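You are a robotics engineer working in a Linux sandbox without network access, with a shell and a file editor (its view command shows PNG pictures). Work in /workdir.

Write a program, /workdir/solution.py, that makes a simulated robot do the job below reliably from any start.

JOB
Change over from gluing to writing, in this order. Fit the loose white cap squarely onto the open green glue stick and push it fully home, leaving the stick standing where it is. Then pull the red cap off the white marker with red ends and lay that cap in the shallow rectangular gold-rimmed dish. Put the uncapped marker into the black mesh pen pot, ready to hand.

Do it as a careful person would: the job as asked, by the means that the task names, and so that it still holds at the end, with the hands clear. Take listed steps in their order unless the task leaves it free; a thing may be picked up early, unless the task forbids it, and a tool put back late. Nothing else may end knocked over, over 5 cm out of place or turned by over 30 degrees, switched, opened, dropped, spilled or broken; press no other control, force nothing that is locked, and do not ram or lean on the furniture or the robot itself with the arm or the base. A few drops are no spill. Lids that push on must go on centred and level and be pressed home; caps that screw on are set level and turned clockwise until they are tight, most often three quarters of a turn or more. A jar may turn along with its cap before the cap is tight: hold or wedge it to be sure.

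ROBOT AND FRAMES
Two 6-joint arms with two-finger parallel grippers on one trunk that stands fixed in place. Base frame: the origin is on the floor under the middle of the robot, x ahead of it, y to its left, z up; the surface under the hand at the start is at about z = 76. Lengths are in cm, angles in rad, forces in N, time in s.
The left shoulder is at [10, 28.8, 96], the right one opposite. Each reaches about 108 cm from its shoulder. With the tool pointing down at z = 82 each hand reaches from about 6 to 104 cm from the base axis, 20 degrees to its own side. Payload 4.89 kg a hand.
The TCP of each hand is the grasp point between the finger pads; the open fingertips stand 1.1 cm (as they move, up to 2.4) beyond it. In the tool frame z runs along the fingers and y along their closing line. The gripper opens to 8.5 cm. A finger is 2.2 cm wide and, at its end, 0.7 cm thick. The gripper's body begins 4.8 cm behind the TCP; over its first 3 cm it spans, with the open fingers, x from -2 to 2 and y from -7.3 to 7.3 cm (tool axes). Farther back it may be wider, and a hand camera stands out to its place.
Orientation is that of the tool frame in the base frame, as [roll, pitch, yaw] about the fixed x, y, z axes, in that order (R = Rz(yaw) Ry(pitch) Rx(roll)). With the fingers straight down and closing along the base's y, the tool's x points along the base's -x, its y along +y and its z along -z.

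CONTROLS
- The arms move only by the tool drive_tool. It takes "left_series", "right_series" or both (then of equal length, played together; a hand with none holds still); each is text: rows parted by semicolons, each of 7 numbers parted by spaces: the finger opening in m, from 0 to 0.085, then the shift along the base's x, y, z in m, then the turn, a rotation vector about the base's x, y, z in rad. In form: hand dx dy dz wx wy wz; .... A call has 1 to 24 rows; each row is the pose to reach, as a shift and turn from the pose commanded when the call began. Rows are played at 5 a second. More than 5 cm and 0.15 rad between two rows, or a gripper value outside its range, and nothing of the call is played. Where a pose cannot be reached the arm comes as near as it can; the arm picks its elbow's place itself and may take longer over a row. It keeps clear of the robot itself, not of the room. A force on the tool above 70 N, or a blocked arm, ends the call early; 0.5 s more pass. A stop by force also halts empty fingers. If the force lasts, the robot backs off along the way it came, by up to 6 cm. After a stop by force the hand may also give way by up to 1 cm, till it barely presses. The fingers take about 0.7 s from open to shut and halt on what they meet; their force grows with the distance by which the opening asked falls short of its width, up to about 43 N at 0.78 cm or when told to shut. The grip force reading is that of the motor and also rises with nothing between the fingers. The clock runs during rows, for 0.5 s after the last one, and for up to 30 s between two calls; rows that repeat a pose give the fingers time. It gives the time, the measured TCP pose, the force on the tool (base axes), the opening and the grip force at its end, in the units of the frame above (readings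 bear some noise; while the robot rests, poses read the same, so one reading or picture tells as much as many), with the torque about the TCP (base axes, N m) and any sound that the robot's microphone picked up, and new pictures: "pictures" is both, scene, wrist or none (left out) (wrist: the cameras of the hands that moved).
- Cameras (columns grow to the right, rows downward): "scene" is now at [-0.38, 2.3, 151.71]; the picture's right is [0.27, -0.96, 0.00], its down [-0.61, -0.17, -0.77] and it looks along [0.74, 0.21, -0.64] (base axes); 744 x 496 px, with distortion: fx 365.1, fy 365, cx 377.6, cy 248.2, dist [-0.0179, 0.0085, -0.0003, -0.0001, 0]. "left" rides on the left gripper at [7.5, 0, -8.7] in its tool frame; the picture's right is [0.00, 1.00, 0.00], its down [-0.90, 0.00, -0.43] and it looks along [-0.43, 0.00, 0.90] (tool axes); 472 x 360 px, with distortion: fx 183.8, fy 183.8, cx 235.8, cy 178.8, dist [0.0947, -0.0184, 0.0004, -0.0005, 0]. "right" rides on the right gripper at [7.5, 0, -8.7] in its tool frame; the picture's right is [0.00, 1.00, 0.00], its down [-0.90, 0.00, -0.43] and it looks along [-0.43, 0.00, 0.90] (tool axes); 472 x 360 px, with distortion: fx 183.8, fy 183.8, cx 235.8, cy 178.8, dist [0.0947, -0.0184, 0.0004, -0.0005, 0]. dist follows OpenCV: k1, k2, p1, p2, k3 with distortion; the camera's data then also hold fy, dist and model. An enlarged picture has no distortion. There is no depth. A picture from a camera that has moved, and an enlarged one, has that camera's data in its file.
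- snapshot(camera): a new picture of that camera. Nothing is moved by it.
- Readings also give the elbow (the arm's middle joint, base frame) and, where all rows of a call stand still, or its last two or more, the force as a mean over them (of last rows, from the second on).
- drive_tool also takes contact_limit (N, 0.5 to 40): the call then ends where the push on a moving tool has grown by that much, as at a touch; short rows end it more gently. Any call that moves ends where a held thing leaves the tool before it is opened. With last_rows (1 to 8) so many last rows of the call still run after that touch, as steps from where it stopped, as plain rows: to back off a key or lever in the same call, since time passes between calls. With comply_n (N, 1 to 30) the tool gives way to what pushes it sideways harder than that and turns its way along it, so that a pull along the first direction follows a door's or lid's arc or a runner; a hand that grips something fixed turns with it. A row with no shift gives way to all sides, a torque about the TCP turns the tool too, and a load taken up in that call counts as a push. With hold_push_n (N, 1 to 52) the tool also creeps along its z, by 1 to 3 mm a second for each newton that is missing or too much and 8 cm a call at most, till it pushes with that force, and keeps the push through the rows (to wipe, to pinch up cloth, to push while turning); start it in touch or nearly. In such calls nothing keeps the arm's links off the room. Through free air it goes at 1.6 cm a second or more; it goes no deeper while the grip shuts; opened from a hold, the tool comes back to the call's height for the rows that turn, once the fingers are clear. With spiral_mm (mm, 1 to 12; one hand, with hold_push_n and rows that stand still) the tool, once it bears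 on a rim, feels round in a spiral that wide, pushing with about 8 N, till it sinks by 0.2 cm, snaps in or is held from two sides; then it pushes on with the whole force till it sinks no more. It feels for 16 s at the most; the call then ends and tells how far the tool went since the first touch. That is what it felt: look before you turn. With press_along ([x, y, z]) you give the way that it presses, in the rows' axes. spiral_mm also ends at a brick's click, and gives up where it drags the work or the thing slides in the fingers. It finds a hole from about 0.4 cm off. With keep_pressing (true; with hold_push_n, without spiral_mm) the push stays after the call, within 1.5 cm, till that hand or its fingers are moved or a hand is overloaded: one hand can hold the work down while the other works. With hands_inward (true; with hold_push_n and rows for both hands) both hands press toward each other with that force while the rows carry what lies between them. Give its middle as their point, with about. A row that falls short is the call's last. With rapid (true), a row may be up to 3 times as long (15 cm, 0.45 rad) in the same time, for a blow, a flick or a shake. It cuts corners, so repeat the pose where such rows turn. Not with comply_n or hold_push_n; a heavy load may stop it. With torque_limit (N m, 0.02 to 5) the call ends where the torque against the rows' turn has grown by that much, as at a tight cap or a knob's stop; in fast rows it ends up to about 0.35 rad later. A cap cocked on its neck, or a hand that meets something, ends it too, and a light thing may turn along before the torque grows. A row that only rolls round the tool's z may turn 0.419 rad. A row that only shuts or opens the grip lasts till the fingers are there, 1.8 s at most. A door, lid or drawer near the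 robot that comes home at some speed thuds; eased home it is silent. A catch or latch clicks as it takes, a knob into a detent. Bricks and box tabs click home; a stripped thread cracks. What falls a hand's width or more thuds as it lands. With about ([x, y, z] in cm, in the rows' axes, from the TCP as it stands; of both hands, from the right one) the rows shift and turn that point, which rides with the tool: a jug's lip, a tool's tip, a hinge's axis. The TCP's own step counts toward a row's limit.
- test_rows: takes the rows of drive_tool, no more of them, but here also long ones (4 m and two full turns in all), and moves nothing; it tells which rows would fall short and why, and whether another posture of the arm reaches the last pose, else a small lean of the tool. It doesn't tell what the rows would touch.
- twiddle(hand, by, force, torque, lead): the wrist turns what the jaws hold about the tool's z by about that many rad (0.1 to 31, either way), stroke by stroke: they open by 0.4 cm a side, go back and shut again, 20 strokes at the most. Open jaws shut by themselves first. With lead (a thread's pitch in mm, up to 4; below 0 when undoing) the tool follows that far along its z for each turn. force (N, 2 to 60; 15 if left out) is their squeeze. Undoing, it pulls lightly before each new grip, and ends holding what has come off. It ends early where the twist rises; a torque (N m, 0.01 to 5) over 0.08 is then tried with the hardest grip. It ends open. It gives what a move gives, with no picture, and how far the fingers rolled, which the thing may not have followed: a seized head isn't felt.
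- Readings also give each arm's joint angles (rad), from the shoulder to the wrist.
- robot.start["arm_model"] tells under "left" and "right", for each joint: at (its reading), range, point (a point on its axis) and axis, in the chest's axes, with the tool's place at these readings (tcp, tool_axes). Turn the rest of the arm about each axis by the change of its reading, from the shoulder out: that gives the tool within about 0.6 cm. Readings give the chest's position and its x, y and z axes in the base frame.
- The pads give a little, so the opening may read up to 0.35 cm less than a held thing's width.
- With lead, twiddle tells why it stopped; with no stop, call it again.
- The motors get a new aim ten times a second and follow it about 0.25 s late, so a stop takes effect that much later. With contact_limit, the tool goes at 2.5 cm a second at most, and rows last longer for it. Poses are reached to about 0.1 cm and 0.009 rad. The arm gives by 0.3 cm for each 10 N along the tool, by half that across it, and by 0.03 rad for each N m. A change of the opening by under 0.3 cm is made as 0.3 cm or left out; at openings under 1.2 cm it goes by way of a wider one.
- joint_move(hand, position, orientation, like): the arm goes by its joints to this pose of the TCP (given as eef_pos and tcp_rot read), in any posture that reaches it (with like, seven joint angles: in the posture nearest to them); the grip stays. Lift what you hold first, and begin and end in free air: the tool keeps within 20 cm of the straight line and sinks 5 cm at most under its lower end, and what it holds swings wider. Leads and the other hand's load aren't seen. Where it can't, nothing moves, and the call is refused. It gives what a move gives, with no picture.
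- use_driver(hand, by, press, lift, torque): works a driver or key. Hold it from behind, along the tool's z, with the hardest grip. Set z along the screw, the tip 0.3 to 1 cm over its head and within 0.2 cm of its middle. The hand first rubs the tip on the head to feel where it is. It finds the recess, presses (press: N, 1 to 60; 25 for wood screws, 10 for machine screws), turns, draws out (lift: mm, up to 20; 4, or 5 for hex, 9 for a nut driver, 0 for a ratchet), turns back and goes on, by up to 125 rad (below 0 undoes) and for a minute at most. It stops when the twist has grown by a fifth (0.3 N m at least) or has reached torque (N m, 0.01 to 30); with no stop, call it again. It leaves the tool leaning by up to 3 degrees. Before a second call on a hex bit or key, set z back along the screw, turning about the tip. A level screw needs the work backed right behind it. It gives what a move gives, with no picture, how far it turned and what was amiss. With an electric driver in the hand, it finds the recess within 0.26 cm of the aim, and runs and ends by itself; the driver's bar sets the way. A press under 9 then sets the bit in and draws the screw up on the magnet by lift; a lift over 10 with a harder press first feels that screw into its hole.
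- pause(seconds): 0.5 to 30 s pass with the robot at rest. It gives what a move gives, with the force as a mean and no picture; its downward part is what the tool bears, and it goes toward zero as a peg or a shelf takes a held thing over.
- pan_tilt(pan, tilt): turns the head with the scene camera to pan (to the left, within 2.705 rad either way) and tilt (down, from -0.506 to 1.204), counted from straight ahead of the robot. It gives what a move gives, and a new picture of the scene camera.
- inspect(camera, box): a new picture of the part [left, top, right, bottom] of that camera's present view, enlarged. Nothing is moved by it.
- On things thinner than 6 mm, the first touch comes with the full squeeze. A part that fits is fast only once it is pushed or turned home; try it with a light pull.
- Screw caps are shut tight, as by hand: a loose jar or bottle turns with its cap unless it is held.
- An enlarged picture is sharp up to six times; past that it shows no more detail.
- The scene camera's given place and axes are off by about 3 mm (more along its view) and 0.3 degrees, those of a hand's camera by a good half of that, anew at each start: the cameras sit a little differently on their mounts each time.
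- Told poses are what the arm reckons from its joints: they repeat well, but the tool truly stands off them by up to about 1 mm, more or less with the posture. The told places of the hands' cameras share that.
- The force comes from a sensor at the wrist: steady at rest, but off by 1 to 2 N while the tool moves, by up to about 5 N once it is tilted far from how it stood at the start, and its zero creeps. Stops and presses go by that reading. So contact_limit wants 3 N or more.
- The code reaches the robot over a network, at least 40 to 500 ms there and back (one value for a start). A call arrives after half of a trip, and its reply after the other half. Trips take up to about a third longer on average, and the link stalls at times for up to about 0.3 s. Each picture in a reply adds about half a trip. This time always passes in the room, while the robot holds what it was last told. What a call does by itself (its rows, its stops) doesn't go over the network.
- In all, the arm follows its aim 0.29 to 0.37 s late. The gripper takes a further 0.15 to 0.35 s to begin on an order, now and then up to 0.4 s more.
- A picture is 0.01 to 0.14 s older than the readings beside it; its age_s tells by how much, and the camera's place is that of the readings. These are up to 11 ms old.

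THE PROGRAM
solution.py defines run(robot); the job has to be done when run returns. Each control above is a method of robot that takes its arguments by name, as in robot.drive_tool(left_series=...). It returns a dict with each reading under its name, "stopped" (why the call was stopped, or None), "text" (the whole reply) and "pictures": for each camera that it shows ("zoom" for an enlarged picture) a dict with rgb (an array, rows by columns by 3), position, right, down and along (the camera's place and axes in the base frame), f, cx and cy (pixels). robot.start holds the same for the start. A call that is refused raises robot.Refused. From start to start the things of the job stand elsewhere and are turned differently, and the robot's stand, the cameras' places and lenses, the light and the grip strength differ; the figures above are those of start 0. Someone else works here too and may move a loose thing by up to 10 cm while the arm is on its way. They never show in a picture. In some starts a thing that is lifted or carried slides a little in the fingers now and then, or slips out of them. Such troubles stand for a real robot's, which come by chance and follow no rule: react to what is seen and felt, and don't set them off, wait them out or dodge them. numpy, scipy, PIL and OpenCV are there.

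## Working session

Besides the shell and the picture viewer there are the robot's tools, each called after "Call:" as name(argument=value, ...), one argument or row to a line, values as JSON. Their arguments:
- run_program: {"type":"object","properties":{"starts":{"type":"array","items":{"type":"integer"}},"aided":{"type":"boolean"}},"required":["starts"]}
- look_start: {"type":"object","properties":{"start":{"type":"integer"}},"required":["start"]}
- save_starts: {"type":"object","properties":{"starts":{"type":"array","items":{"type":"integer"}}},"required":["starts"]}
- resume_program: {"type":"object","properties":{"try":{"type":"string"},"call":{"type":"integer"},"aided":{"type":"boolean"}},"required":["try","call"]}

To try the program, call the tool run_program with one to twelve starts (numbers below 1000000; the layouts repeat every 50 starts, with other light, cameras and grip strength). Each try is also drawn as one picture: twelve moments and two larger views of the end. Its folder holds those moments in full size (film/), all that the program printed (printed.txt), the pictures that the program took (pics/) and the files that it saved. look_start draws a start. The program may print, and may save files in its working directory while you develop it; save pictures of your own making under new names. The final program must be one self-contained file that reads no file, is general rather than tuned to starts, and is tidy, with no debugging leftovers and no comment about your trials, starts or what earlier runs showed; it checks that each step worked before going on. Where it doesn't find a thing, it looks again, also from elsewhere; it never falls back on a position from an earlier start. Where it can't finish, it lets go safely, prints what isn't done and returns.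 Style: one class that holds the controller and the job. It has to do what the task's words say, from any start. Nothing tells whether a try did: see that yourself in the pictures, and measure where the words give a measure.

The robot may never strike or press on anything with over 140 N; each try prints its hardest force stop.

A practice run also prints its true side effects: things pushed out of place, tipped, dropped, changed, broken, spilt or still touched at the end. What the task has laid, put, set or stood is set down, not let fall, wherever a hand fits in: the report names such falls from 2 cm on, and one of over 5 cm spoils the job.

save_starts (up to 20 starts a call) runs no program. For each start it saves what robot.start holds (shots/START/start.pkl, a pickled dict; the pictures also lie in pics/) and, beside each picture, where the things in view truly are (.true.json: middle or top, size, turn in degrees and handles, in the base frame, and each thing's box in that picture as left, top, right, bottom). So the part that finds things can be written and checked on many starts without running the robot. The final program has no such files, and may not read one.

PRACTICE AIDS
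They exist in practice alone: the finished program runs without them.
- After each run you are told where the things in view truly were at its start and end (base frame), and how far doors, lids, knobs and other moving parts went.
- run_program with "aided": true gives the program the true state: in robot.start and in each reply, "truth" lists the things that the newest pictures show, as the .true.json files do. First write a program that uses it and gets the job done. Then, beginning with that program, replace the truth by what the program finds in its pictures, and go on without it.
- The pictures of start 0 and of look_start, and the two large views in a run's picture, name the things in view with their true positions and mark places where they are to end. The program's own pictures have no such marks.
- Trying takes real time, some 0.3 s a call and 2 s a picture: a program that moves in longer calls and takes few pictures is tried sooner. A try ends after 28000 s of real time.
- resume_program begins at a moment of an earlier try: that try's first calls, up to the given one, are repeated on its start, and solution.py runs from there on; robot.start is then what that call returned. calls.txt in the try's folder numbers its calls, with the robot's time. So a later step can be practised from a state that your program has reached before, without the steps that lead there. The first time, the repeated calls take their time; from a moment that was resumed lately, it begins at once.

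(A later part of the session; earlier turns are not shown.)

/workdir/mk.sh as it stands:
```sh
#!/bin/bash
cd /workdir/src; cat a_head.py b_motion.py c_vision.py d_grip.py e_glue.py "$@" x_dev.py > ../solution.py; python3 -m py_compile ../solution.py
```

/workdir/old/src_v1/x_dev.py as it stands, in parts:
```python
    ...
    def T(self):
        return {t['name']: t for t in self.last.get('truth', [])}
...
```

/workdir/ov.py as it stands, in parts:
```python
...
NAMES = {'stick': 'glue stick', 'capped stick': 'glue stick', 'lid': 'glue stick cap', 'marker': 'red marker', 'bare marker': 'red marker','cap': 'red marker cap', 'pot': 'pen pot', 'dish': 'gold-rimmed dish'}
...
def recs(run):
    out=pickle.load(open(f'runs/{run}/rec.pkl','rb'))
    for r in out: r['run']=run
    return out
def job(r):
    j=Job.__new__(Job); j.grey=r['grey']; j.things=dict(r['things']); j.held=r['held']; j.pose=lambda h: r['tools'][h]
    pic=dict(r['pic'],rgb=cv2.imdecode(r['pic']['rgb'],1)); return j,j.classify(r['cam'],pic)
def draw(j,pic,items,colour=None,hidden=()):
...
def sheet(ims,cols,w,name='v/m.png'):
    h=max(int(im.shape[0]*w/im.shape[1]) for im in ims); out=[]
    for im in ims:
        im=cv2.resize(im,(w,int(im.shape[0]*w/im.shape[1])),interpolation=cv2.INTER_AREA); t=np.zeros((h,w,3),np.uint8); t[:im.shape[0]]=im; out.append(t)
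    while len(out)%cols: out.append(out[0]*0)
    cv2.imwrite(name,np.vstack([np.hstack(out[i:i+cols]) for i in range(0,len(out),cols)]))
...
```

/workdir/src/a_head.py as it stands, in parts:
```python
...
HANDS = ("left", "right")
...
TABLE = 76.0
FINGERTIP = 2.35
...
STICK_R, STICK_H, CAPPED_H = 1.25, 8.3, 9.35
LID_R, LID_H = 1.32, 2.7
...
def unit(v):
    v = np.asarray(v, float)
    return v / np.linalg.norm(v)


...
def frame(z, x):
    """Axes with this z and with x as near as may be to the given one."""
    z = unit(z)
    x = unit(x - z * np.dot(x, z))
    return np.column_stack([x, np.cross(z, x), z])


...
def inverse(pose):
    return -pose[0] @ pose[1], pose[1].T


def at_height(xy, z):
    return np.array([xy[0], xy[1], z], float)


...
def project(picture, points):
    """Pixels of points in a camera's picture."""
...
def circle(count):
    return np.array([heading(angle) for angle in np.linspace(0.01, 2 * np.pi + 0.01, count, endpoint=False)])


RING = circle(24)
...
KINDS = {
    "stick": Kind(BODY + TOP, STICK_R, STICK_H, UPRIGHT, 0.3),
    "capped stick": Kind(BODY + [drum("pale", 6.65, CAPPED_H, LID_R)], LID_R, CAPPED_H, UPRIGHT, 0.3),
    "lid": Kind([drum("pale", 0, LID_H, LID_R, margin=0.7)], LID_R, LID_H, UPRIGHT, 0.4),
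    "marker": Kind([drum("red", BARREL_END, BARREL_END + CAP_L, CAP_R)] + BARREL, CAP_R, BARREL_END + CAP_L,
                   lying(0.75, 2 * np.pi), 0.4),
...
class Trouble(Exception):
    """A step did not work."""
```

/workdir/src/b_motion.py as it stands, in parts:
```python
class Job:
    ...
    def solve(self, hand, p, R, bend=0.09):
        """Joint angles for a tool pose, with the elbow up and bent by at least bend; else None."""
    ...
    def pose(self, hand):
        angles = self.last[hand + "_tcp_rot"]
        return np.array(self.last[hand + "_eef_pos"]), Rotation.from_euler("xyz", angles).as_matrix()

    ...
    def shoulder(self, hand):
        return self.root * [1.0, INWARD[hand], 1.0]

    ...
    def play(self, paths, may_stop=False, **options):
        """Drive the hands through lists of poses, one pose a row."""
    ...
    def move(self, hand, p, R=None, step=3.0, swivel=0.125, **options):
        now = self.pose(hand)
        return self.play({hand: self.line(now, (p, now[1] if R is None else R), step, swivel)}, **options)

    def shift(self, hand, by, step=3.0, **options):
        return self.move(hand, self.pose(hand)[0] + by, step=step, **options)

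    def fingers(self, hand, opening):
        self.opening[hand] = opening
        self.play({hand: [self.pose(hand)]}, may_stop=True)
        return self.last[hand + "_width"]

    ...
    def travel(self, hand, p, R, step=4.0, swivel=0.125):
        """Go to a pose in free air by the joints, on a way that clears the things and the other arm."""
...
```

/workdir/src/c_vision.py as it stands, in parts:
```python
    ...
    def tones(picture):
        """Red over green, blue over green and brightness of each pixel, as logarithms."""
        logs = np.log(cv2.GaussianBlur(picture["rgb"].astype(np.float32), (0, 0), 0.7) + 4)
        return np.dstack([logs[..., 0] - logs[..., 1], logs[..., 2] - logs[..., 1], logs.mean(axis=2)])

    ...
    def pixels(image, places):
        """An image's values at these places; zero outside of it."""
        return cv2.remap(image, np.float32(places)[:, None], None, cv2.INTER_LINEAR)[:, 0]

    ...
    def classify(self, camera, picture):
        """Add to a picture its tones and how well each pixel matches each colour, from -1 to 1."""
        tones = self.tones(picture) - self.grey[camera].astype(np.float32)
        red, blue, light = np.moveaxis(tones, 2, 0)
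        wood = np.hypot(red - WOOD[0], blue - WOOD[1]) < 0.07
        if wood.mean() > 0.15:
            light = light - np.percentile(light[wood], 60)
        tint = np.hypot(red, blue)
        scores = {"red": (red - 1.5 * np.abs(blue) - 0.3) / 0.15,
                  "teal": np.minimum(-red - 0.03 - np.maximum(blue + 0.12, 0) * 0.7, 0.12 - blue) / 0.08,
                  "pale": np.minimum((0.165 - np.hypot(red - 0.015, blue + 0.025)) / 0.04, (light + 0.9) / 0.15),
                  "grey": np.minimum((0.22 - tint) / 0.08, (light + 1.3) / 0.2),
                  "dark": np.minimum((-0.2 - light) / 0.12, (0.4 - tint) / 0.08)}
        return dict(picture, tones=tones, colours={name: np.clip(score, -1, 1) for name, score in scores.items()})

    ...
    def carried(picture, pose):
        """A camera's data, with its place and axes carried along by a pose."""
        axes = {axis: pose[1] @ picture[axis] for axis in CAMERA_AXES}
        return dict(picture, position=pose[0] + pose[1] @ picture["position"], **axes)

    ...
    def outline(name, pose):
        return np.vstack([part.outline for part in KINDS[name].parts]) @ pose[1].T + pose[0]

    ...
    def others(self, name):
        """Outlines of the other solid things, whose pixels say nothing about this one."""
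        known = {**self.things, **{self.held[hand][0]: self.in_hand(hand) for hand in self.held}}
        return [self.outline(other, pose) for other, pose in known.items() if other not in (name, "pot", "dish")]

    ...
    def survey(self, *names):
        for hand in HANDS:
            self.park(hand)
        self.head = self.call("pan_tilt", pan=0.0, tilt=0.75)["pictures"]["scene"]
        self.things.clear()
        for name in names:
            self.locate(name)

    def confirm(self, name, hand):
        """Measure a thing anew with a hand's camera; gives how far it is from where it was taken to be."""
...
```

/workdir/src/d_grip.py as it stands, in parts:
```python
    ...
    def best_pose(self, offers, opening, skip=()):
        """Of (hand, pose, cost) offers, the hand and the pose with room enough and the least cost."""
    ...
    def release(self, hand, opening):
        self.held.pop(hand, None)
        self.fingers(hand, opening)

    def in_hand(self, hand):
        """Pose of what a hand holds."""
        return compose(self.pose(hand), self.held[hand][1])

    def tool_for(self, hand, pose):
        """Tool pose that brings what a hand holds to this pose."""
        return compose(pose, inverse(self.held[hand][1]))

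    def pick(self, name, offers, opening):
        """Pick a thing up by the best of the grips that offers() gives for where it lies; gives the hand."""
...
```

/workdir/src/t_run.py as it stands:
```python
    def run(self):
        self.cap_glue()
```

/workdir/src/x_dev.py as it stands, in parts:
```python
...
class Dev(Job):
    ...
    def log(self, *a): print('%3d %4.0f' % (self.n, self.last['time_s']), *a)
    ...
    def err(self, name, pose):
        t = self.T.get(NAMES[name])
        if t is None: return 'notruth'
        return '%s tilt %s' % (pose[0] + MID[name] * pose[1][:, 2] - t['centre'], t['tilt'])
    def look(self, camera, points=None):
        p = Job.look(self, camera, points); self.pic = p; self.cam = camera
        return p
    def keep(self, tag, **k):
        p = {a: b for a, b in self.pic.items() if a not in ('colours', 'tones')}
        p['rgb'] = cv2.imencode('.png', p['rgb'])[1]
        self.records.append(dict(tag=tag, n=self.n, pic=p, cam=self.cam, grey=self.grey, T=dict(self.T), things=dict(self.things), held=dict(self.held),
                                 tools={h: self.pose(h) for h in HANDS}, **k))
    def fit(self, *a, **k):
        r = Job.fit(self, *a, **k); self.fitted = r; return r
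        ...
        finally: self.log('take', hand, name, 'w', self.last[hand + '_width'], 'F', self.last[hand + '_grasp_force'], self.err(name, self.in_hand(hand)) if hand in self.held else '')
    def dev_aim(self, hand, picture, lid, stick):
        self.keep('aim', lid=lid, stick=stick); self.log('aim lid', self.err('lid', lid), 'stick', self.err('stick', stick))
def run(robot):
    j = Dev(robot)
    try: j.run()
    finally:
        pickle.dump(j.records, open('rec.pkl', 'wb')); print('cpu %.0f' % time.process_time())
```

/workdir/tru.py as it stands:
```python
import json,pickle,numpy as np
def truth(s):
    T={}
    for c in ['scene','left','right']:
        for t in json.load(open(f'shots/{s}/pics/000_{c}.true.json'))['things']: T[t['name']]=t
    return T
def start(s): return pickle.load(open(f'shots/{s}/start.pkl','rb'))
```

View /workdir/v/m.png

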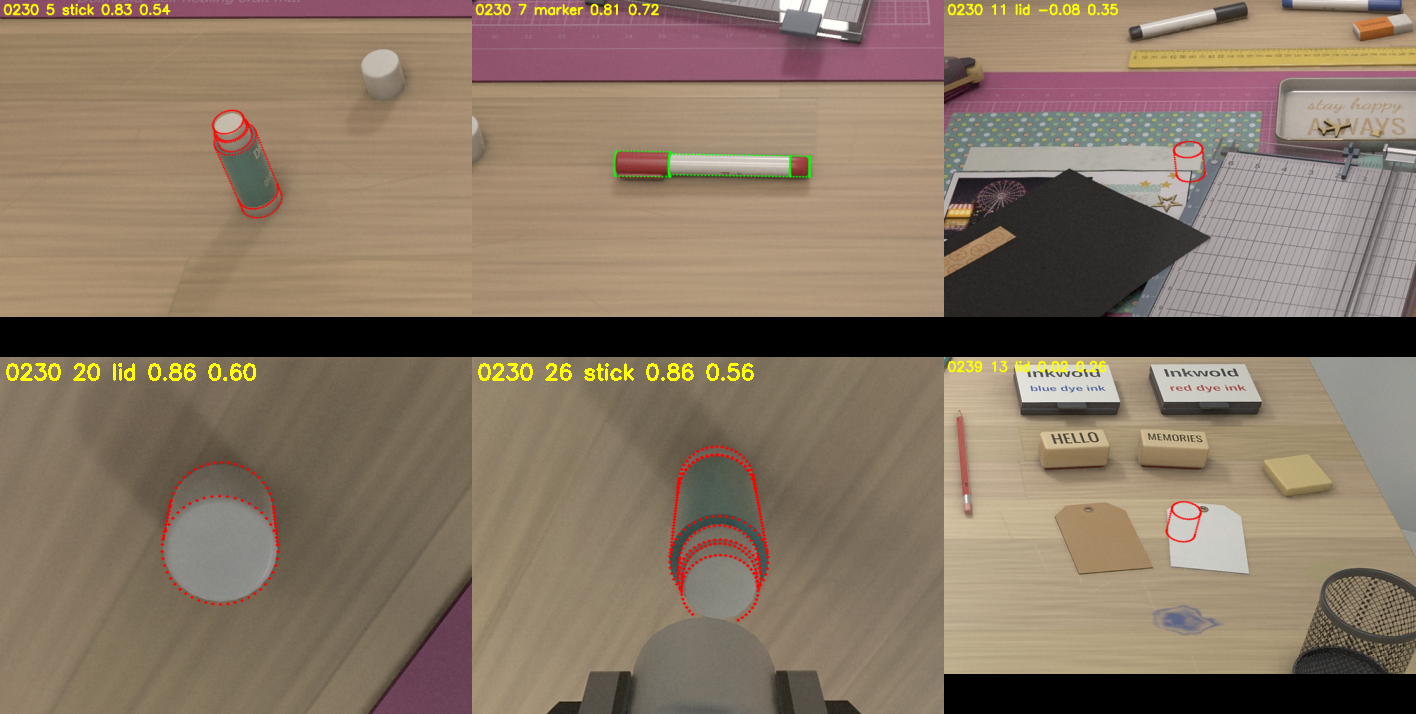

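```bash
cd /workdir; cat > src/e_glue.py <<'EOF'
    # ---- the glue stick ----

    def lid_grips(self):
        lid, stick = self.things["lid"][0], self.things["stick"][0]
        for hand in HANDS:
            if self.solve(hand, at_height(stick, TABLE + 18), frame(-Z, -X), 0.25) is not None:
                cost = 0.01 * np.linalg.norm(lid - self.shoulder(hand))
                for way in RING:
                    yield hand, (lid + (LID_H + 0.2) * Z, frame(-Z, way)), cost

    def aim_lid(self, hand):
        """Hold the lid over the glue, in line with the stick; gives how high its mouth is over its seat."""
        foot, rise = self.things["stick"][0], STICK_H + 3.5
        offers = [(hand, self.tool_for(hand, (foot + SEAT * Z, frame(Z, way))), 0.0) for way in RING]
        _, (p, R) = self.best_pose(offers, 4.0, ["stick"])
        self.travel(hand, p + (rise - SEAT) * Z, R)
        for _ in range(6):
            lid, stick = self.in_hand(hand), self.things["stick"]
            picture = self.look(hand, np.vstack([self.outline("lid", lid), self.outline("stick", stick)]))
            lid, lid_match = self.fit("lid", lid, [picture], (X, Y, Z), step=0.2)
            stick, stick_match = self.fit("stick", stick, [picture], (X, Y), hidden=[self.outline("lid", lid)])
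            stick, _ = self.fit("stick", stick, [picture], (X, Y, Z), hidden=[self.outline("lid", lid)], step=0.1)
            self.dev_aim(hand, lid, stick, lid_match, stick_match)
            if stick_match < KINDS["stick"].least_match:
                self.confirm("stick", hand)
                return self.aim_lid(hand)
            offset = stick[0] - lid[0]
            self.things["stick"] = at_height(stick[0], TABLE), stick[1]
            if np.hypot(*offset[:2]) < 0.06:
                return -offset[2] - SEAT
            self.shift(hand, offset * [1, 1, 0], step=1.0)
        raise Trouble("the lid does not come in line with the stick")

    def seat_lid(self, hand):
        height = self.aim_lid(hand)
        p, R = self.pose(hand)
        p = p + self.dev_offset()
        self.move(hand, p - (height - 2.4) * Z, R, step=1.0, contact_limit=4)
        self.move(hand, p - (height + 0.3) * Z, R, step=0.2, contact_limit=4, may_stop=True)
        self.log('touch', 'left', self.pose(hand)[0][2] - (p[2] - height), self.last[hand + '_wrist_force'])
        self.heard = ""
        self.play({hand: [self.pose(hand)] * 8}, hold_push_n=22, may_stop=True)
        self.log('pushed', self.pose(hand)[0][2] - (p[2] - height), self.pose(hand)[0], self.last[hand + '_wrist_force'], self.heard, self.T.get('glue stick cap', {}).get('centre'), self.T.get('glue stick', {}).get('centre'))
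        self.release(hand, 4.0)
        self.shift(hand, 4.5 * Z)
        self.things["capped stick"] = self.things.pop("stick")

    def press_lid(self, hand):
        top = self.things["capped stick"][0] + (CAPPED_H + FINGERTIP) * Z
        self.fingers(hand, 0)
        top = at_height(self.pose(hand)[0], top[2])
        self.move(hand, top + 0.6 * Z, step=1.0, contact_limit=5)
        self.move(hand, top - 0.5 * Z, step=0.15, contact_limit=4, may_stop=True)
        self.log('top touch', self.pose(hand)[0][2] - top[2], self.last[hand + '_wrist_force'])
        self.play({hand: [self.pose(hand)] * 8}, hold_push_n=26, may_stop=True)
        self.log('top pushed', self.pose(hand)[0][2] - top[2], self.last[hand + '_wrist_force'], self.T.get('glue stick cap', {}).get('centre'))
        self.shift(hand, 5 * Z)
        self.confirm("capped stick", hand)

    def cap_glue(self):
        self.survey("stick", "marker", "pot", "lid")
        hand = self.pick("lid", self.lid_grips, 5.0)
        self.seat_lid(hand)
        self.press_lid(hand)

EOF
sed -i 's/^STICK_R, STICK_H, CAPPED_H = .*/STICK_R, STICK_H, SEAT, CAPPED_H = 1.25, 8.3, 6.65, 9.35/' src/a_head.py
sed -i 's/(light + 0.9) \/ 0.15/(light + 1.1) \/ 0.15/' src/c_vision.py
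python3 - <<'EOF'
s=open('/workdir/src/x_dev.py').read()
a=s.index('    def dev_aim'); b=s.index('def run(robot)')
s=s[:a]+'''    def dev_aim(self, hand, lid, stick, a, b):
        self.keep('aim', items=[('lid', lid), ('stick', stick)]); self.log('aim %.2f %.2f' % (a, b), 'lid', self.err('lid', lid), 'stick', self.err('stick', stick), 'off', stick[0] - lid[0])
    def dev_offset(self): return np.zeros(3)
'''+s[b:]
open('/workdir/src/x_dev.py','w').write(s)
EOF
./mk.sh t_run.py
```

```text
(no output)
```

Call:
run_program(
  starts=[1,9,2],
  aided=true,
)

```text
start 1: the program ran to its end; ended at 63 s after 38 calls; force stops 0; side effects: none; picture: runs/024_start1/film.png
truly, at the start (base frame, cm): glue stick middle [58.6, 26.3, 80.1], turned -136.0 degrees; red marker middle [70.1, 9.1, 76.8], turned 0.0 degrees; gold-rimmed dish middle [125.8, 0.7, 77.1], turned -90.0 degrees; pen pot middle [71.3, -43.6, 80.9], turned 38.0 degrees; glue stick cap middle [72.0, 27.0, 77.3], turned -90.0 degrees; red marker cap middle [70.2, 14.4, 76.8], turned 0.0 degrees
truly, at the end (base frame, cm): glue stick middle [58.8, 26.4, 80.1], turned -136.0 degrees; red marker middle [70.1, 9.1, 76.8], turned 0.0 degrees; gold-rimmed dish middle [125.8, 0.7, 77.1], turned -90.0 degrees; pen pot middle [71.3, -43.6, 80.9], turned 38.0 degrees; glue stick cap middle [58.8, 26.4, 84.0], turned -95.0 degrees; red marker cap middle [70.2, 14.4, 76.8], turned 0.0 degrees; big sheet of black cardstock middle [100.2, 30.2, 76.6], its own corners [[94.8, 47.1, 76.4], [82.6, 32.7, 76.3], [105.6, 13.4, 77.7], [117.8, 27.7, 76.5]], 100% lying open
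truly, parts that move: swing-out ruler turns from 0 (shut) to 90 (open) degrees: 0 at the start, 0 to 0 on the way, 0 at the end; trimmer rail turns from 0 (shut) to 100 (open) degrees: -0 at the start, -0 to -0 on the way, -0 at the end
  5    9 measure stick scene q 0.86 s 0.58  [-0.28  1.01  0.05] tilt 0
  7    9 measure marker scene q 0.80 s 0.76  [-0.31  0.92 -0.05] tilt 89
  9    9 measure pot scene q 0.61 s 1.00  [-0.61  1.16  0.  ] tilt 0
 11    9 measure lid scene q 0.86 s 0.59  notruth
 13   18 measure lid left q 0.82 s 0.49  [-0.06 -0.03  0.05] tilt 0
 16   27 take left lid w 2.6 F 30.8 [ 0.01  0.05 -0.05] tilt 0
 19   32 aim 0.20 0.84 lid [ 0.16 -0.14 -0.56] tilt 2 stick [ 0.01 -0.17 -0.33] tilt 0 off [  0.15  -0.92 -12.27]
 21   34 aim 0.25 0.79 lid [-0.07 -0.26 -0.5 ] tilt 2 stick [ 0.04 -0.19 -0.43] tilt 0 off [  0.2    0.07 -12.43]
 23   36 aim 0.27 0.78 lid [ 0.18 -0.13 -0.54] tilt 2 stick [ 0.06 -0.21 -0.65] tilt 0 off [ -0.22  -0.17 -12.61]
 25   38 aim 0.26 0.78 lid [-0.13 -0.26 -0.49] tilt 2 stick [ 0.06 -0.25 -0.61] tilt 0 off [  0.28   0.12 -12.62]
 27   40 aim 0.27 0.78 lid [-0.03 -0.29 -0.53] tilt 2 stick [ 0.09 -0.28 -0.7 ] tilt 0 off [  0.02   0.01 -12.67]
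 29   46     stopped in row 15 (left hand): the force on the tool changed by as much as was asked; the 
 29   46 touch left 0.37626155368521097 [-0.6, -0.8, 1.6]
 30   49      heard: snap
 30   49 pushed 0.21626155368520017 [58.82 26.4  84.82] [-3.4, -0.8, 21.7] heard: snap [58.8, 26.3, 84.0] [58.8, 26.3, 80.1]
 35   58     stopped in row 8 (left hand): the force on the tool changed by as much as was asked; the c
 35   58 top touch -0.01999999999999602 [-0.2, -0.3, 1.4]
 36   60 top pushed -0.0799999999999983 [-1.5, 0.4, 26.1] [58.9, 26.4, 84.0]
 38   62 measure capped stick left q 0.70 s 0.54  [-0.08 -0.03  0.05] tilt 0
cpu 3

start 9: the program crashed; ended at 49 s after 31 calls; force stops 0; side effects: glue stick/cap is still touched; picture: runs/024_start9/film.png
truly, at the start (base frame, cm): glue stick middle [71.9, 29.7, 80.1], turned 17.0 degrees; red marker middle [65.1, 14.1, 76.8], turned 0.0 degrees; gold-rimmed dish middle [120.8, 5.7, 77.1], turned -90.0 degrees; pen pot middle [71.1, -42.7, 80.9], turned 115.0 degrees; glue stick cap middle [67.0, 32.0, 77.3], turned -90.0 degrees; red marker cap middle [65.2, 19.4, 76.8], turned 0.0 degrees
truly, at the end (base frame, cm): glue stick middle [71.9, 29.7, 80.1], turned 17.0 degrees; red marker middle [65.1, 14.1, 76.8], turned 0.0 degrees; gold-rimmed dish middle [120.8, 5.7, 77.1], turned -90.0 degrees; pen pot middle [71.1, -42.7, 80.9], turned 115.0 degrees; glue stick cap middle [73.3, 28.8, 89.2], turned -89.0 degrees; red marker cap middle [65.2, 19.4, 76.8], turned 0.0 degrees; big sheet of black cardstock middle [95.2, 35.2, 76.6], its own corners [[89.8, 52.1, 76.4], [77.6, 37.7, 76.3], [100.6, 18.4, 77.7], [112.8, 32.7, 76.5]], 100% lying open; orange wheel-print strip middle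 [95.6, 43.5, 76.5], its own corners [[87.5, 49.6, 76.4], [102.3, 35.8, 76.5], [103.8, 37.5, 76.5], [89.0, 51.3, 76.4]], 100% lying open; swing-out ruler middle [100.0, 21.4, 77.2], turned to 0.0 degrees (shut 0.0, open 90.0); pink craft mat middle [102.0, 28.1, 76.1], turned -90.0 degrees; paper trimmer middle [96.8, 11.3, 77.4], turned -102.0 degrees; trimmer rail middle [94.3, 5.8, 77.8], turned to -0.0 degrees (shut 0.0, open 100.0); gold button middle [88.5, 0.1, 76.8], turned -90.0 degrees; gold button middle [88.9, -1.0, 77.1], turned 46.0 degrees; black-edged photo panel middle [107.0, 32.3, 76.4], its own corners [[101.3, 43.5, 76.4], [101.4, 21.1, 76.3], [112.6, 21.1, 76.3], [112.5, 43.5, 76.4]], 100% lying open; gold button middle [88.6, -2.0, 77.4], turned 97.0 degrees
truly, parts that move: swing-out ruler turns from 0 (shut) to 90 (open) degrees: 0 at the start, 0 to 0 on the way, 0 at the end; trimmer rail turns from 0 (shut) to 100 (open) degrees: -0 at the start, -0 to -0 on the way, -0 at the end
  5    9 measure stick scene q 0.75 s 0.64  [ 0.09 -0.54  0.05] tilt 0
  7    9 measure marker scene q 0.81 s 0.73  [ 0.11 -0.59 -0.05] tilt 89
  9    9 measure pot scene q 0.73 s 1.00  [ 0.32 -0.47  0.  ] tilt 0
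 11    9 measure lid scene q 0.83 s 0.58  notruth
 13   20 measure stick left q 0.72 s 0.59  [ 0.15 -0.04  0.05] tilt 0
 14   20 measure lid left q 0.87 s 0.55  [ 0.11 -0.04  0.05] tilt 0
 17   29 take left lid w 2.65 F 20.6 [ 0.02 -0.03 -0.05] tilt 1
 20   34 aim -0.15 0.74 lid [-0.25 -0.02  0.44] tilt 1 stick [ 0.1  -0.08  0.03] tilt 0 off [  0.35  -0.16 -12.31]
 22   37 aim 0.08 0.70 lid [-0.28  0.37  1.05] tilt 1 stick [ 0.15 -0.09 -0.14] tilt 0 off [  0.03  -0.36 -13.09]
 24   39 aim 0.32 0.70 lid [-1.35  0.99  3.19] tilt 1 stick [ 0.18 -0.11 -0.2 ] tilt 0 off [  1.14  -0.6  -15.29]
 26   42 aim 0.43 0.66 lid [-1.28  0.7   3.02] tilt 1 stick [ 0.17 -0.1  -0.17] tilt 0 off [ -0.15   0.2  -15.09]
 28   44 aim 0.46 0.68 lid [-1.34  1.01  3.32] tilt 1 stick [ 0.16 -0.08 -0.16] tilt 0 off [  0.1   -0.19 -15.38]
 30   47 aim 0.44 0.67 lid [-1.25  0.83  2.97] tilt 1 stick [ 0.17 -0.11 -0.18] tilt 0 off [ -0.08   0.17 -15.05]
cpu 4
Traceback (most recent call last):
  File "solution.py", line 808, in run
    try: j.run()
         ~~~~~^^
  File "solution.py", line 764, in run
    self.cap_glue()
    ~~~~~~~~~~~~~^^
  File "solution.py", line 760, in cap_glue
    self.seat_lid(hand)
    ~~~~~~~~~~~~~^^^^^^
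  File "solution.py", line 732, in seat_lid
    height = self.aim_lid(hand)
  File "solution.py", line 729, in aim_lid
    raise Trouble("the lid does not come in line with the stick")
<run_path>.Trouble: the lid does not come in line with the stick

start 2: the program ran to its end; ended at 51 s after 33 calls; force stops 0; side effects: none; picture: runs/024_start2/film.png
truly, at the start (base frame, cm): glue stick middle [60.5, 27.7, 80.1], turned 177.0 degrees; red marker middle [65.1, 14.1, 76.8], turned 0.0 degrees; gold-rimmed dish middle [120.8, 5.7, 77.1], turned -90.0 degrees; pen pot middle [72.3, -37.8, 80.9], turned 153.0 degrees; glue stick cap middle [67.0, 32.0, 77.3], turned -90.0 degrees; red marker cap middle [65.2, 19.4, 76.8], turned 0.0 degrees
truly, at the end (base frame, cm): glue stick middle [60.6, 27.6, 80.1], turned 177.0 degrees; red marker middle [65.1, 14.1, 76.8], turned 0.0 degrees; gold-rimmed dish middle [120.8, 5.7, 77.1], turned -90.0 degrees; pen pot middle [72.3, -37.8, 80.9], turned 153.0 degrees; glue stick cap middle [60.6, 27.6, 84.0], turned -86.0 degrees; red marker cap middle [65.2, 19.4, 76.8], turned 0.0 degrees; big sheet of black cardstock middle [95.2, 35.2, 76.6], its own corners [[89.8, 52.1, 76.4], [77.6, 37.7, 76.3], [100.6, 18.4, 77.7], [112.8, 32.7, 76.5]], 100% lying open; orange wheel-print strip middle [95.6, 43.5, 76.5], its own corners [[87.5, 49.6, 76.4], [102.3, 35.8, 76.5], [103.8, 37.5, 76.5], [89.0, 51.3, 76.4]], 100% lying open; paper trimmer middle [96.8, 11.3, 77.4], turned -102.0 degrees; trimmer rail middle [94.3, 5.8, 77.8], turned to -0.0 degrees (shut 0.0, open 100.0); swing-out ruler middle [100.0, 21.4, 77.2], turned to 0.0 degrees (shut 0.0, open 90.0); gold button middle [88.9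, -1.0, 77.1], turned 46.0 degrees; gold button middle [88.6, -2.0, 77.4], turned 97.0 degrees; gold button middle [87.8, -3.9, 76.8], turned -56.0 degrees; pink craft mat middle [102.0, 28.1, 76.1], turned -90.0 degrees; gold button middle [91.2, -1.5, 77.1], turned 80.0 degrees
truly, parts that move: swing-out ruler turns from 0 (shut) to 90 (open) degrees: 0 at the start, 0 to 0 on the way, 0 at the end; trimmer rail turns from 0 (shut) to 100 (open) degrees: -0 at the start, -0 to -0 on the way, -0 at the end
  5    8 measure stick scene q 0.74 s 0.54  [0.18 0.18 0.05] tilt 0
  7    8 measure marker scene q 0.79 s 0.73  [ 0.1   0.05 -0.05] tilt 89
  9    8 measure pot scene q 0.66 s 1.00  [ 0.11 -0.    0.  ] tilt 0
 11    8 measure lid scene q 0.87 s 0.61  notruth
 13   15 measure stick left q 0.76 s 0.58  [0.03 0.   0.05] tilt 0
 14   15 measure lid left q 0.89 s 0.51  [0.06 0.01 0.05] tilt 0
 17   24 take left lid w 2.55 F 33.0 [ 0.04 -0.04 -0.05] tilt 0
 20   28 aim 0.31 0.83 lid [ 0.18  0.12 -0.37] tilt 0 stick [ 0.14 -0.02 -0.23] tilt 0 off [ -0.04  -0.23 -11.96]
 22   30 aim 0.30 0.84 lid [ 0.22  0.17 -0.37] tilt 0 stick [ 0.16 -0.   -0.25] tilt 0 off [  0.04   0.03 -11.97]
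 24   36     stopped in row 16 (left hand): the force on the tool changed by as much as was asked; the 
 24   36 touch left 0.03434817524008338 [0.5, 0.1, 1.1]
 25   38      heard: snap
 25   38 pushed -0.14565182475990923 [60.53 27.55 85.26] [-1.3, 1.4, 21.1] heard: snap [60.5, 27.6, 84.0] [60.5, 27.6, 80.1]
 30   47     stopped in row 8 (left hand): the force on the tool changed by as much as was asked; the c
 30   47 top touch 0.030000000000001137 [0.1, 0.1, 1.0]
 31   49 top pushed -0.01999999999999602 [-2.5, 0.5, 25.4] [60.7, 27.6, 84.0]
 33   51 measure capped stick left q 0.80 s 0.49  [0.06 0.01 0.05] tilt 0
cpu 3
```

```bash
cd /workdir; python3 - <<'EOF'
from ov import *
ims=[]
for run,n in (('024_start1',19),('024_start9',20),('024_start2',20)):
    r=[r for r in recs(run) if r['n']==n][0]; j,pic=job(r); print(j.held['left'][1][0], (np.array(r['T']['glue stick cap']['centre'])-r['tools']['left'][0])@r['tools']['left'][1])
    ims.append(draw(j,pic,r['items'],'pale'))
sheet(ims,1,1300)
EOF
```

```text
[-0.01  0.    2.91] [-0.07 -0.05  0.84]
[ 0.02 -0.    2.94] [0.17 0.   1.53]
[-0.01  0.    2.94] [0.03 0.02 1.32]
```

View /workdir/v/m.png

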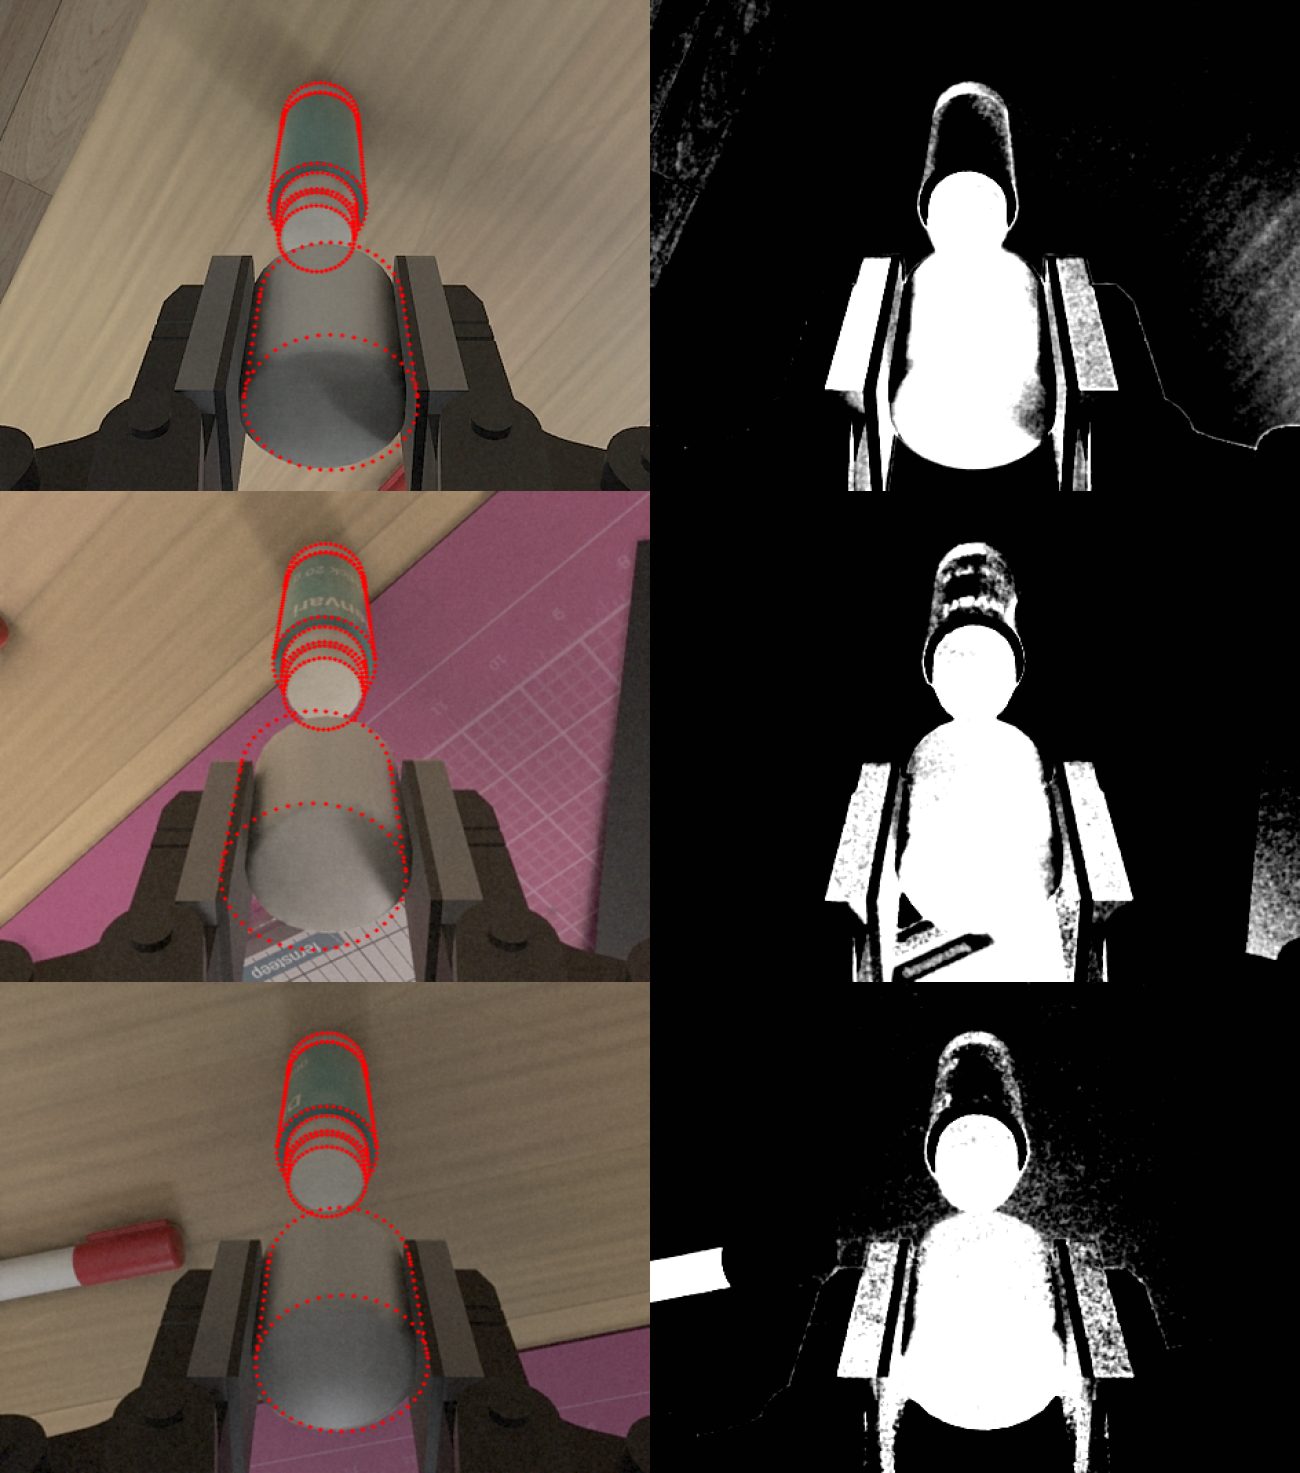

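```bash
cd /workdir; python3 - <<'EOF'
from ov import *
from tru import *
from scipy.spatial.transform import Rotation
ims=[]; acc=0
for s in range(40):
    st=start(s); acc=acc+st['pictures']['right']['rgb'].astype(float)/80+st['pictures']['left']['rgb'].astype(float)/80
    if s<6: print(st['left_width'],st['right_width'],[ (st['pictures'][h]['f'],st['pictures'][h]['cx'],st['pictures'][h]['cy']) for h in ('left','right')])
for s,h in ((3,'left'),(4,'right')):
    st=start(s); pic=st['pictures'][h]; p=np.array(st[h+'_eef_pos']); R=Rotation.from_euler('xyz',st[h+'_tcp_rot']).as_matrix()
    print((pic['position']-p)@R,pic['along']@R)
    k=5; im=cv2.resize((255*(pic['rgb'][160:330,100:380,::-1]/255.)**0.6).astype(np.uint8),None,fx=k,fy=k,interpolation=cv2.INTER_CUBIC)
    for sg in (1,-1):
      for x in (-1.1,1.1):
        for y in (4.26,4.96):
          for z in (1.1,-2.65):
            u=(project(pic,p+R@[x,sg*y,z])[0]-[100,160]+0.5)*k-0.5; cv2.circle(im,(int(u[0]),int(u[1])),3,(0,0,255) if y<4.5 else (0,255,0),-1)
    ims.append(im)
sheet(ims,1,1100)
EOF
```

```text
8.53 8.53 [(183.8, 235.8, 178.8), (183.8, 235.8, 178.8)]
8.51 8.51 [(183.8, 235.8, 178.8), (183.8, 235.8, 178.8)]
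8.5 8.5 [(183.8, 235.8, 178.8), (183.8, 235.8, 178.8)]
8.52 8.52 [(183.8, 235.8, 178.8), (183.8, 235.8, 178.8)]
8.53 8.53 [(183.8, 235.8, 178.8), (183.8, 235.8, 178.8)]
8.51 8.51 [(183.8, 235.8, 178.8), (183.8, 235.8, 178.8)]
[ 7.49 -0.09 -8.73] [-0.43 -0.    0.9 ]
[ 7.47  0.06 -8.78] [-0.43 -0.    0.9 ]
```

View /workdir/v/m.png

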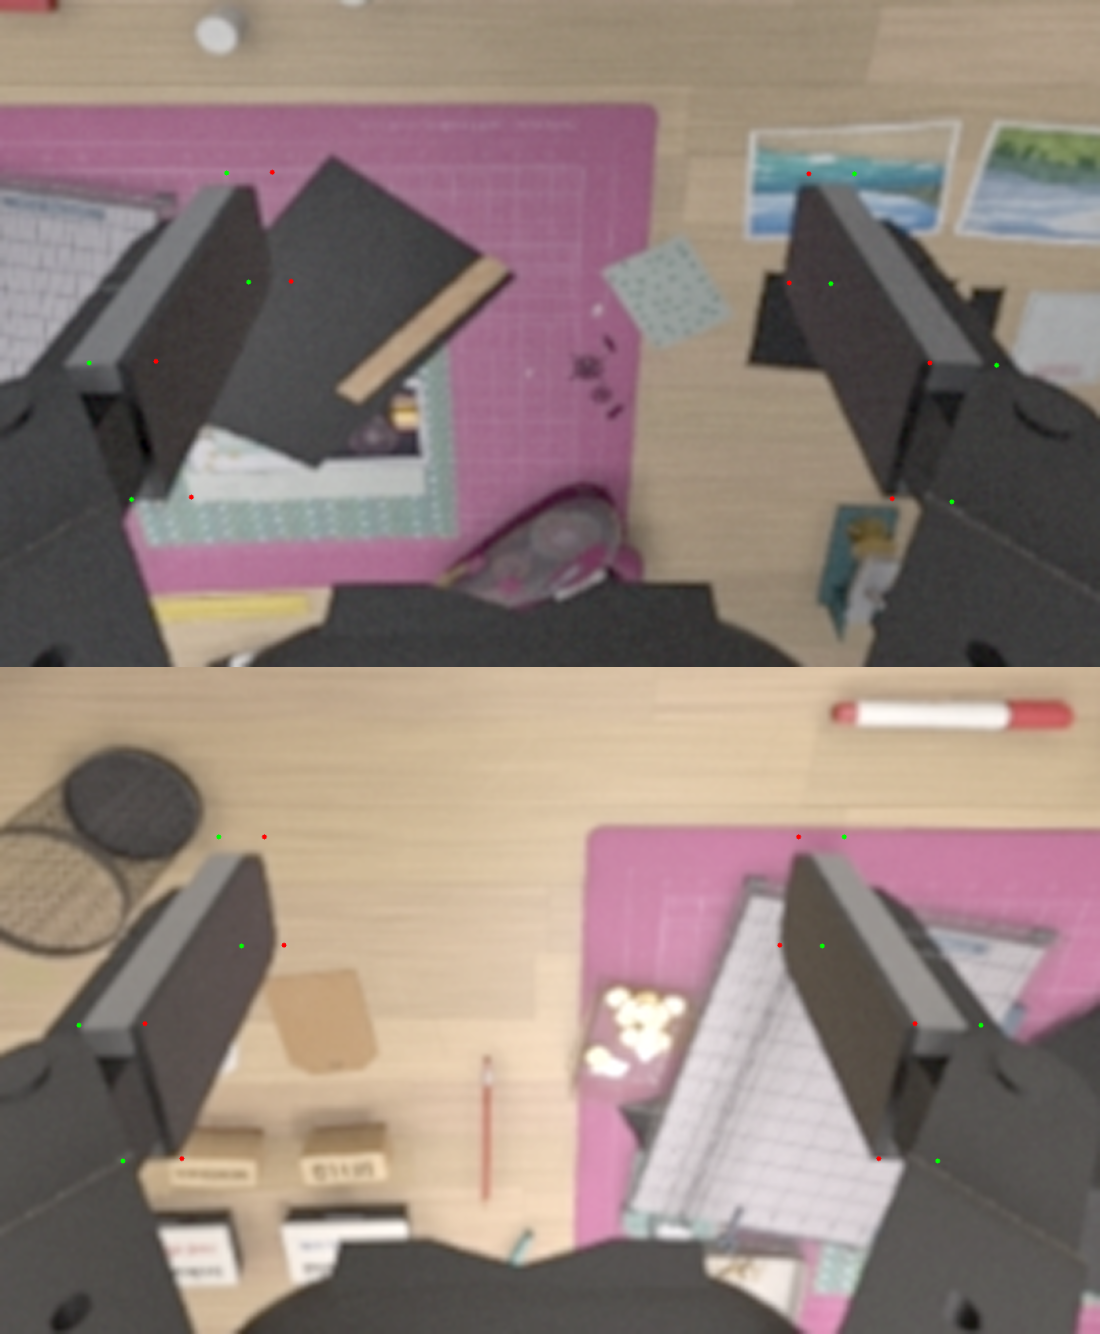

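```bash
cd /workdir; cat > t9.py <<'EOF'
from ov import *
from tru import *
from scipy.optimize import minimize
D=[]
for s in range(40):
    st=start(s)
    for h in HANDS:
        pic=st['pictures'][h]; p=np.array(st[h+'_eef_pos']); R=Rotation.from_euler('xyz',st[h+'_tcp_rot']).as_matrix()
        v=Job.carried(pic,inverse((p,R))); t=Job.tones(pic)*np.float32([1,1,0.3])
        sl={sg:[2.5*sg*g for g in np.gradient(cv2.GaussianBlur(t,(0,0),sg),axis=(1,0))] for sg in (2.0,0.7)}
        D.append((s,h,v,sl,st[h+'_width']))
def model(m):
    yi,yo,yf,xn,xf,zt,zb=m; P=[];T=[]
    for sg in (1,-1):
        for a,b,n in (((xn,yi,zt),(xn,yi,zb),16),((xn,yo,zt),(xn,yo,zb),16),((xn,yi,zt),(xn,yo,zt),6),((xn,yi,zb),(xn,yo,zb),6),((xf,yf,zt),(xf,yf,zb),14),((xn,yf,zt),(xf,yf,zt),10)):
            a=np.array(a)*[1,sg,1]; b=np.array(b)*[1,sg,1]; P.append(np.linspace(a,b,n+2)[1:-1]); T.append(np.tile(unit(b-a),(n,1)))
    return np.vstack(P),np.vstack(T)
def score(d,P,T,off,sg):
    v=d[2]; px=project(v,P+off); al=project(v,P+off+0.05*T)-px; n=al[:,::-1]*[1,-1]/np.linalg.norm(al,axis=1,keepdims=True)
    st=np.linalg.norm(sum(Job.pixels(s,px)*n[:,[k]] for k,s in enumerate(d[3][sg])),axis=1); return np.mean(st/(st+0.07))
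def fitone(d,P,T,o=np.zeros(3),sgs=(2.0,0.7)):
    for sg in sgs:
        r=minimize(lambda x:-score(d,P,T,x,sg),o,method='Nelder-Mead',options=dict(initial_simplex=o+np.vstack([np.zeros(3),np.eye(3)*0.06*sg]),xatol=2e-3,fatol=1e-4)); o=r.x
    return o,-r.fun
if __name__=='__main__':
  m=np.array([4.33,4.98,4.27,1.1,-1.1,1.0,-2.7])
  for it in range(4):
    P,T=model(m); res=[fitone(d,P,T) for d in D]; O=np.array([r[0] for r in res]); mean=O.mean(0)
    print(m,'mean',mean,'sd',O.std(0),'score',np.percentile([r[1] for r in res],[0,10,50,100]))
    m=m+[0,0,0,mean[0],mean[0],mean[2],mean[2]]; O-=mean*[1,0,1]
    def f(x):
        P,T=model(x); return -np.mean([score(d,P,T,o,0.7) for d,o in zip(D[::2],O[::2])])
    m=minimize(f,m,method='Nelder-Mead',options=dict(initial_simplex=m+np.vstack([np.zeros(7),np.eye(7)*0.06]),xatol=4e-3,fatol=1e-4)).x
  print(m)
  for d,o,r in list(zip(D,O,res))[:20]:
    if d[0] in (0,1,2,9): print(d[0],d[1],o,'%.2f'%r[1],d[2]['position'])
  pickle.dump({(d[0],d[1]):o for d,o in zip(D,O)},open('v/off.pkl','wb'))
  for run in ('023_start0','024_start1','024_start9','024_start2'):
    s=int(run[9:])
    for r in recs(run):
        if r['tag']=='measure' and r['cam']=='left' and NAMES[r['name']] in r['T']:
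            j,pic=job(r); o=O[2*s]; n=r['name']; a=j.fit(n,r['pose'],[pic],hidden=j.others(n))[0]
            pic['position']=pic['position']-r['tools']['left'][1]@o; b=j.fit(n,r['pose'],[pic],hidden=j.others(n))[0]; print(run,n,err(r,n,a),err(r,n,b))
EOF
time python3 t9.py
```

```text
[ 4.33  4.98  4.27  1.1  -1.1   1.   -2.7 ] mean [ 0.02 -0.03  0.  ] sd [0.12 0.1  0.18] score [0.48 0.63 0.66 0.71]
[ 4.47  5.03  4.24  0.99 -0.94  0.92 -2.55] mean [ 0.02 -0.02 -0.01] sd [0.13 0.12 0.17] score [0.63 0.68 0.71 0.75]
[ 4.47  5.03  4.24  1.01 -0.93  0.91 -2.55] mean [ 0.   -0.02  0.  ] sd [0.13 0.12 0.17] score [0.63 0.68 0.71 0.75]
[ 4.47  5.03  4.24  1.01 -0.93  0.91 -2.55] mean [ 0.   -0.02 -0.  ] sd [0.13 0.12 0.17] score [0.63 0.68 0.71 0.75]
[ 4.47  5.03  4.24  1.01 -0.93  0.91 -2.55]
0 left [-0.27 -0.15 -0.1 ] 0.69 [ 7.44 -0.07 -8.68]
0 right [0.12 0.13 0.01] 0.63 [ 7.44  0.03 -8.76]
1 left [-0.05 -0.1   0.13] 0.73 [ 7.5   0.05 -8.73]
1 right [-0.02 -0.07  0.15] 0.73 [ 7.58  0.04 -8.74]
2 left [-0.03  0.09  0.01] 0.74 [ 7.58 -0.01 -8.76]
2 right [-0.07  0.21  0.01] 0.70 [ 7.51 -0.07 -8.77]
9 left [-0.18  0.01 -0.08] 0.70 [ 7.43 -0.03 -8.76]
9 right [-0.03  0.02 -0.07] 0.72 [ 7.47  0.05 -8.76]
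023_start0 lid [ 0.41 -0.29  0.05] [ 0.16 -0.06  0.05]
023_start0 lid [ 0.17 -0.38  0.05] [ 0.15 -0.03  0.05]
023_start0 stick [ 0.2  -0.4   0.05] [ 0.17 -0.06  0.05]
024_start1 lid [-0.06 -0.03  0.05] [0.01 0.04 0.05]
024_start1 capped stick [-0.08 -0.03  0.05] [-0.01  0.03  0.05]
024_start9 stick [ 0.15 -0.04  0.05] [-0.03  0.1   0.05]
024_start9 lid [ 0.11 -0.04  0.05] [-0.03  0.08  0.05]
024_start2 stick [0.03 0.   0.05] [-0.02 -0.08  0.05]
024_start2 lid [0.06 0.01 0.05] [ 0.01 -0.07  0.05]
024_start2 capped stick [0.06 0.01 0.05] [ 0.01 -0.07  0.05]
real	0m7.744s
user	0m7.031s
sys	0m0.875s
```

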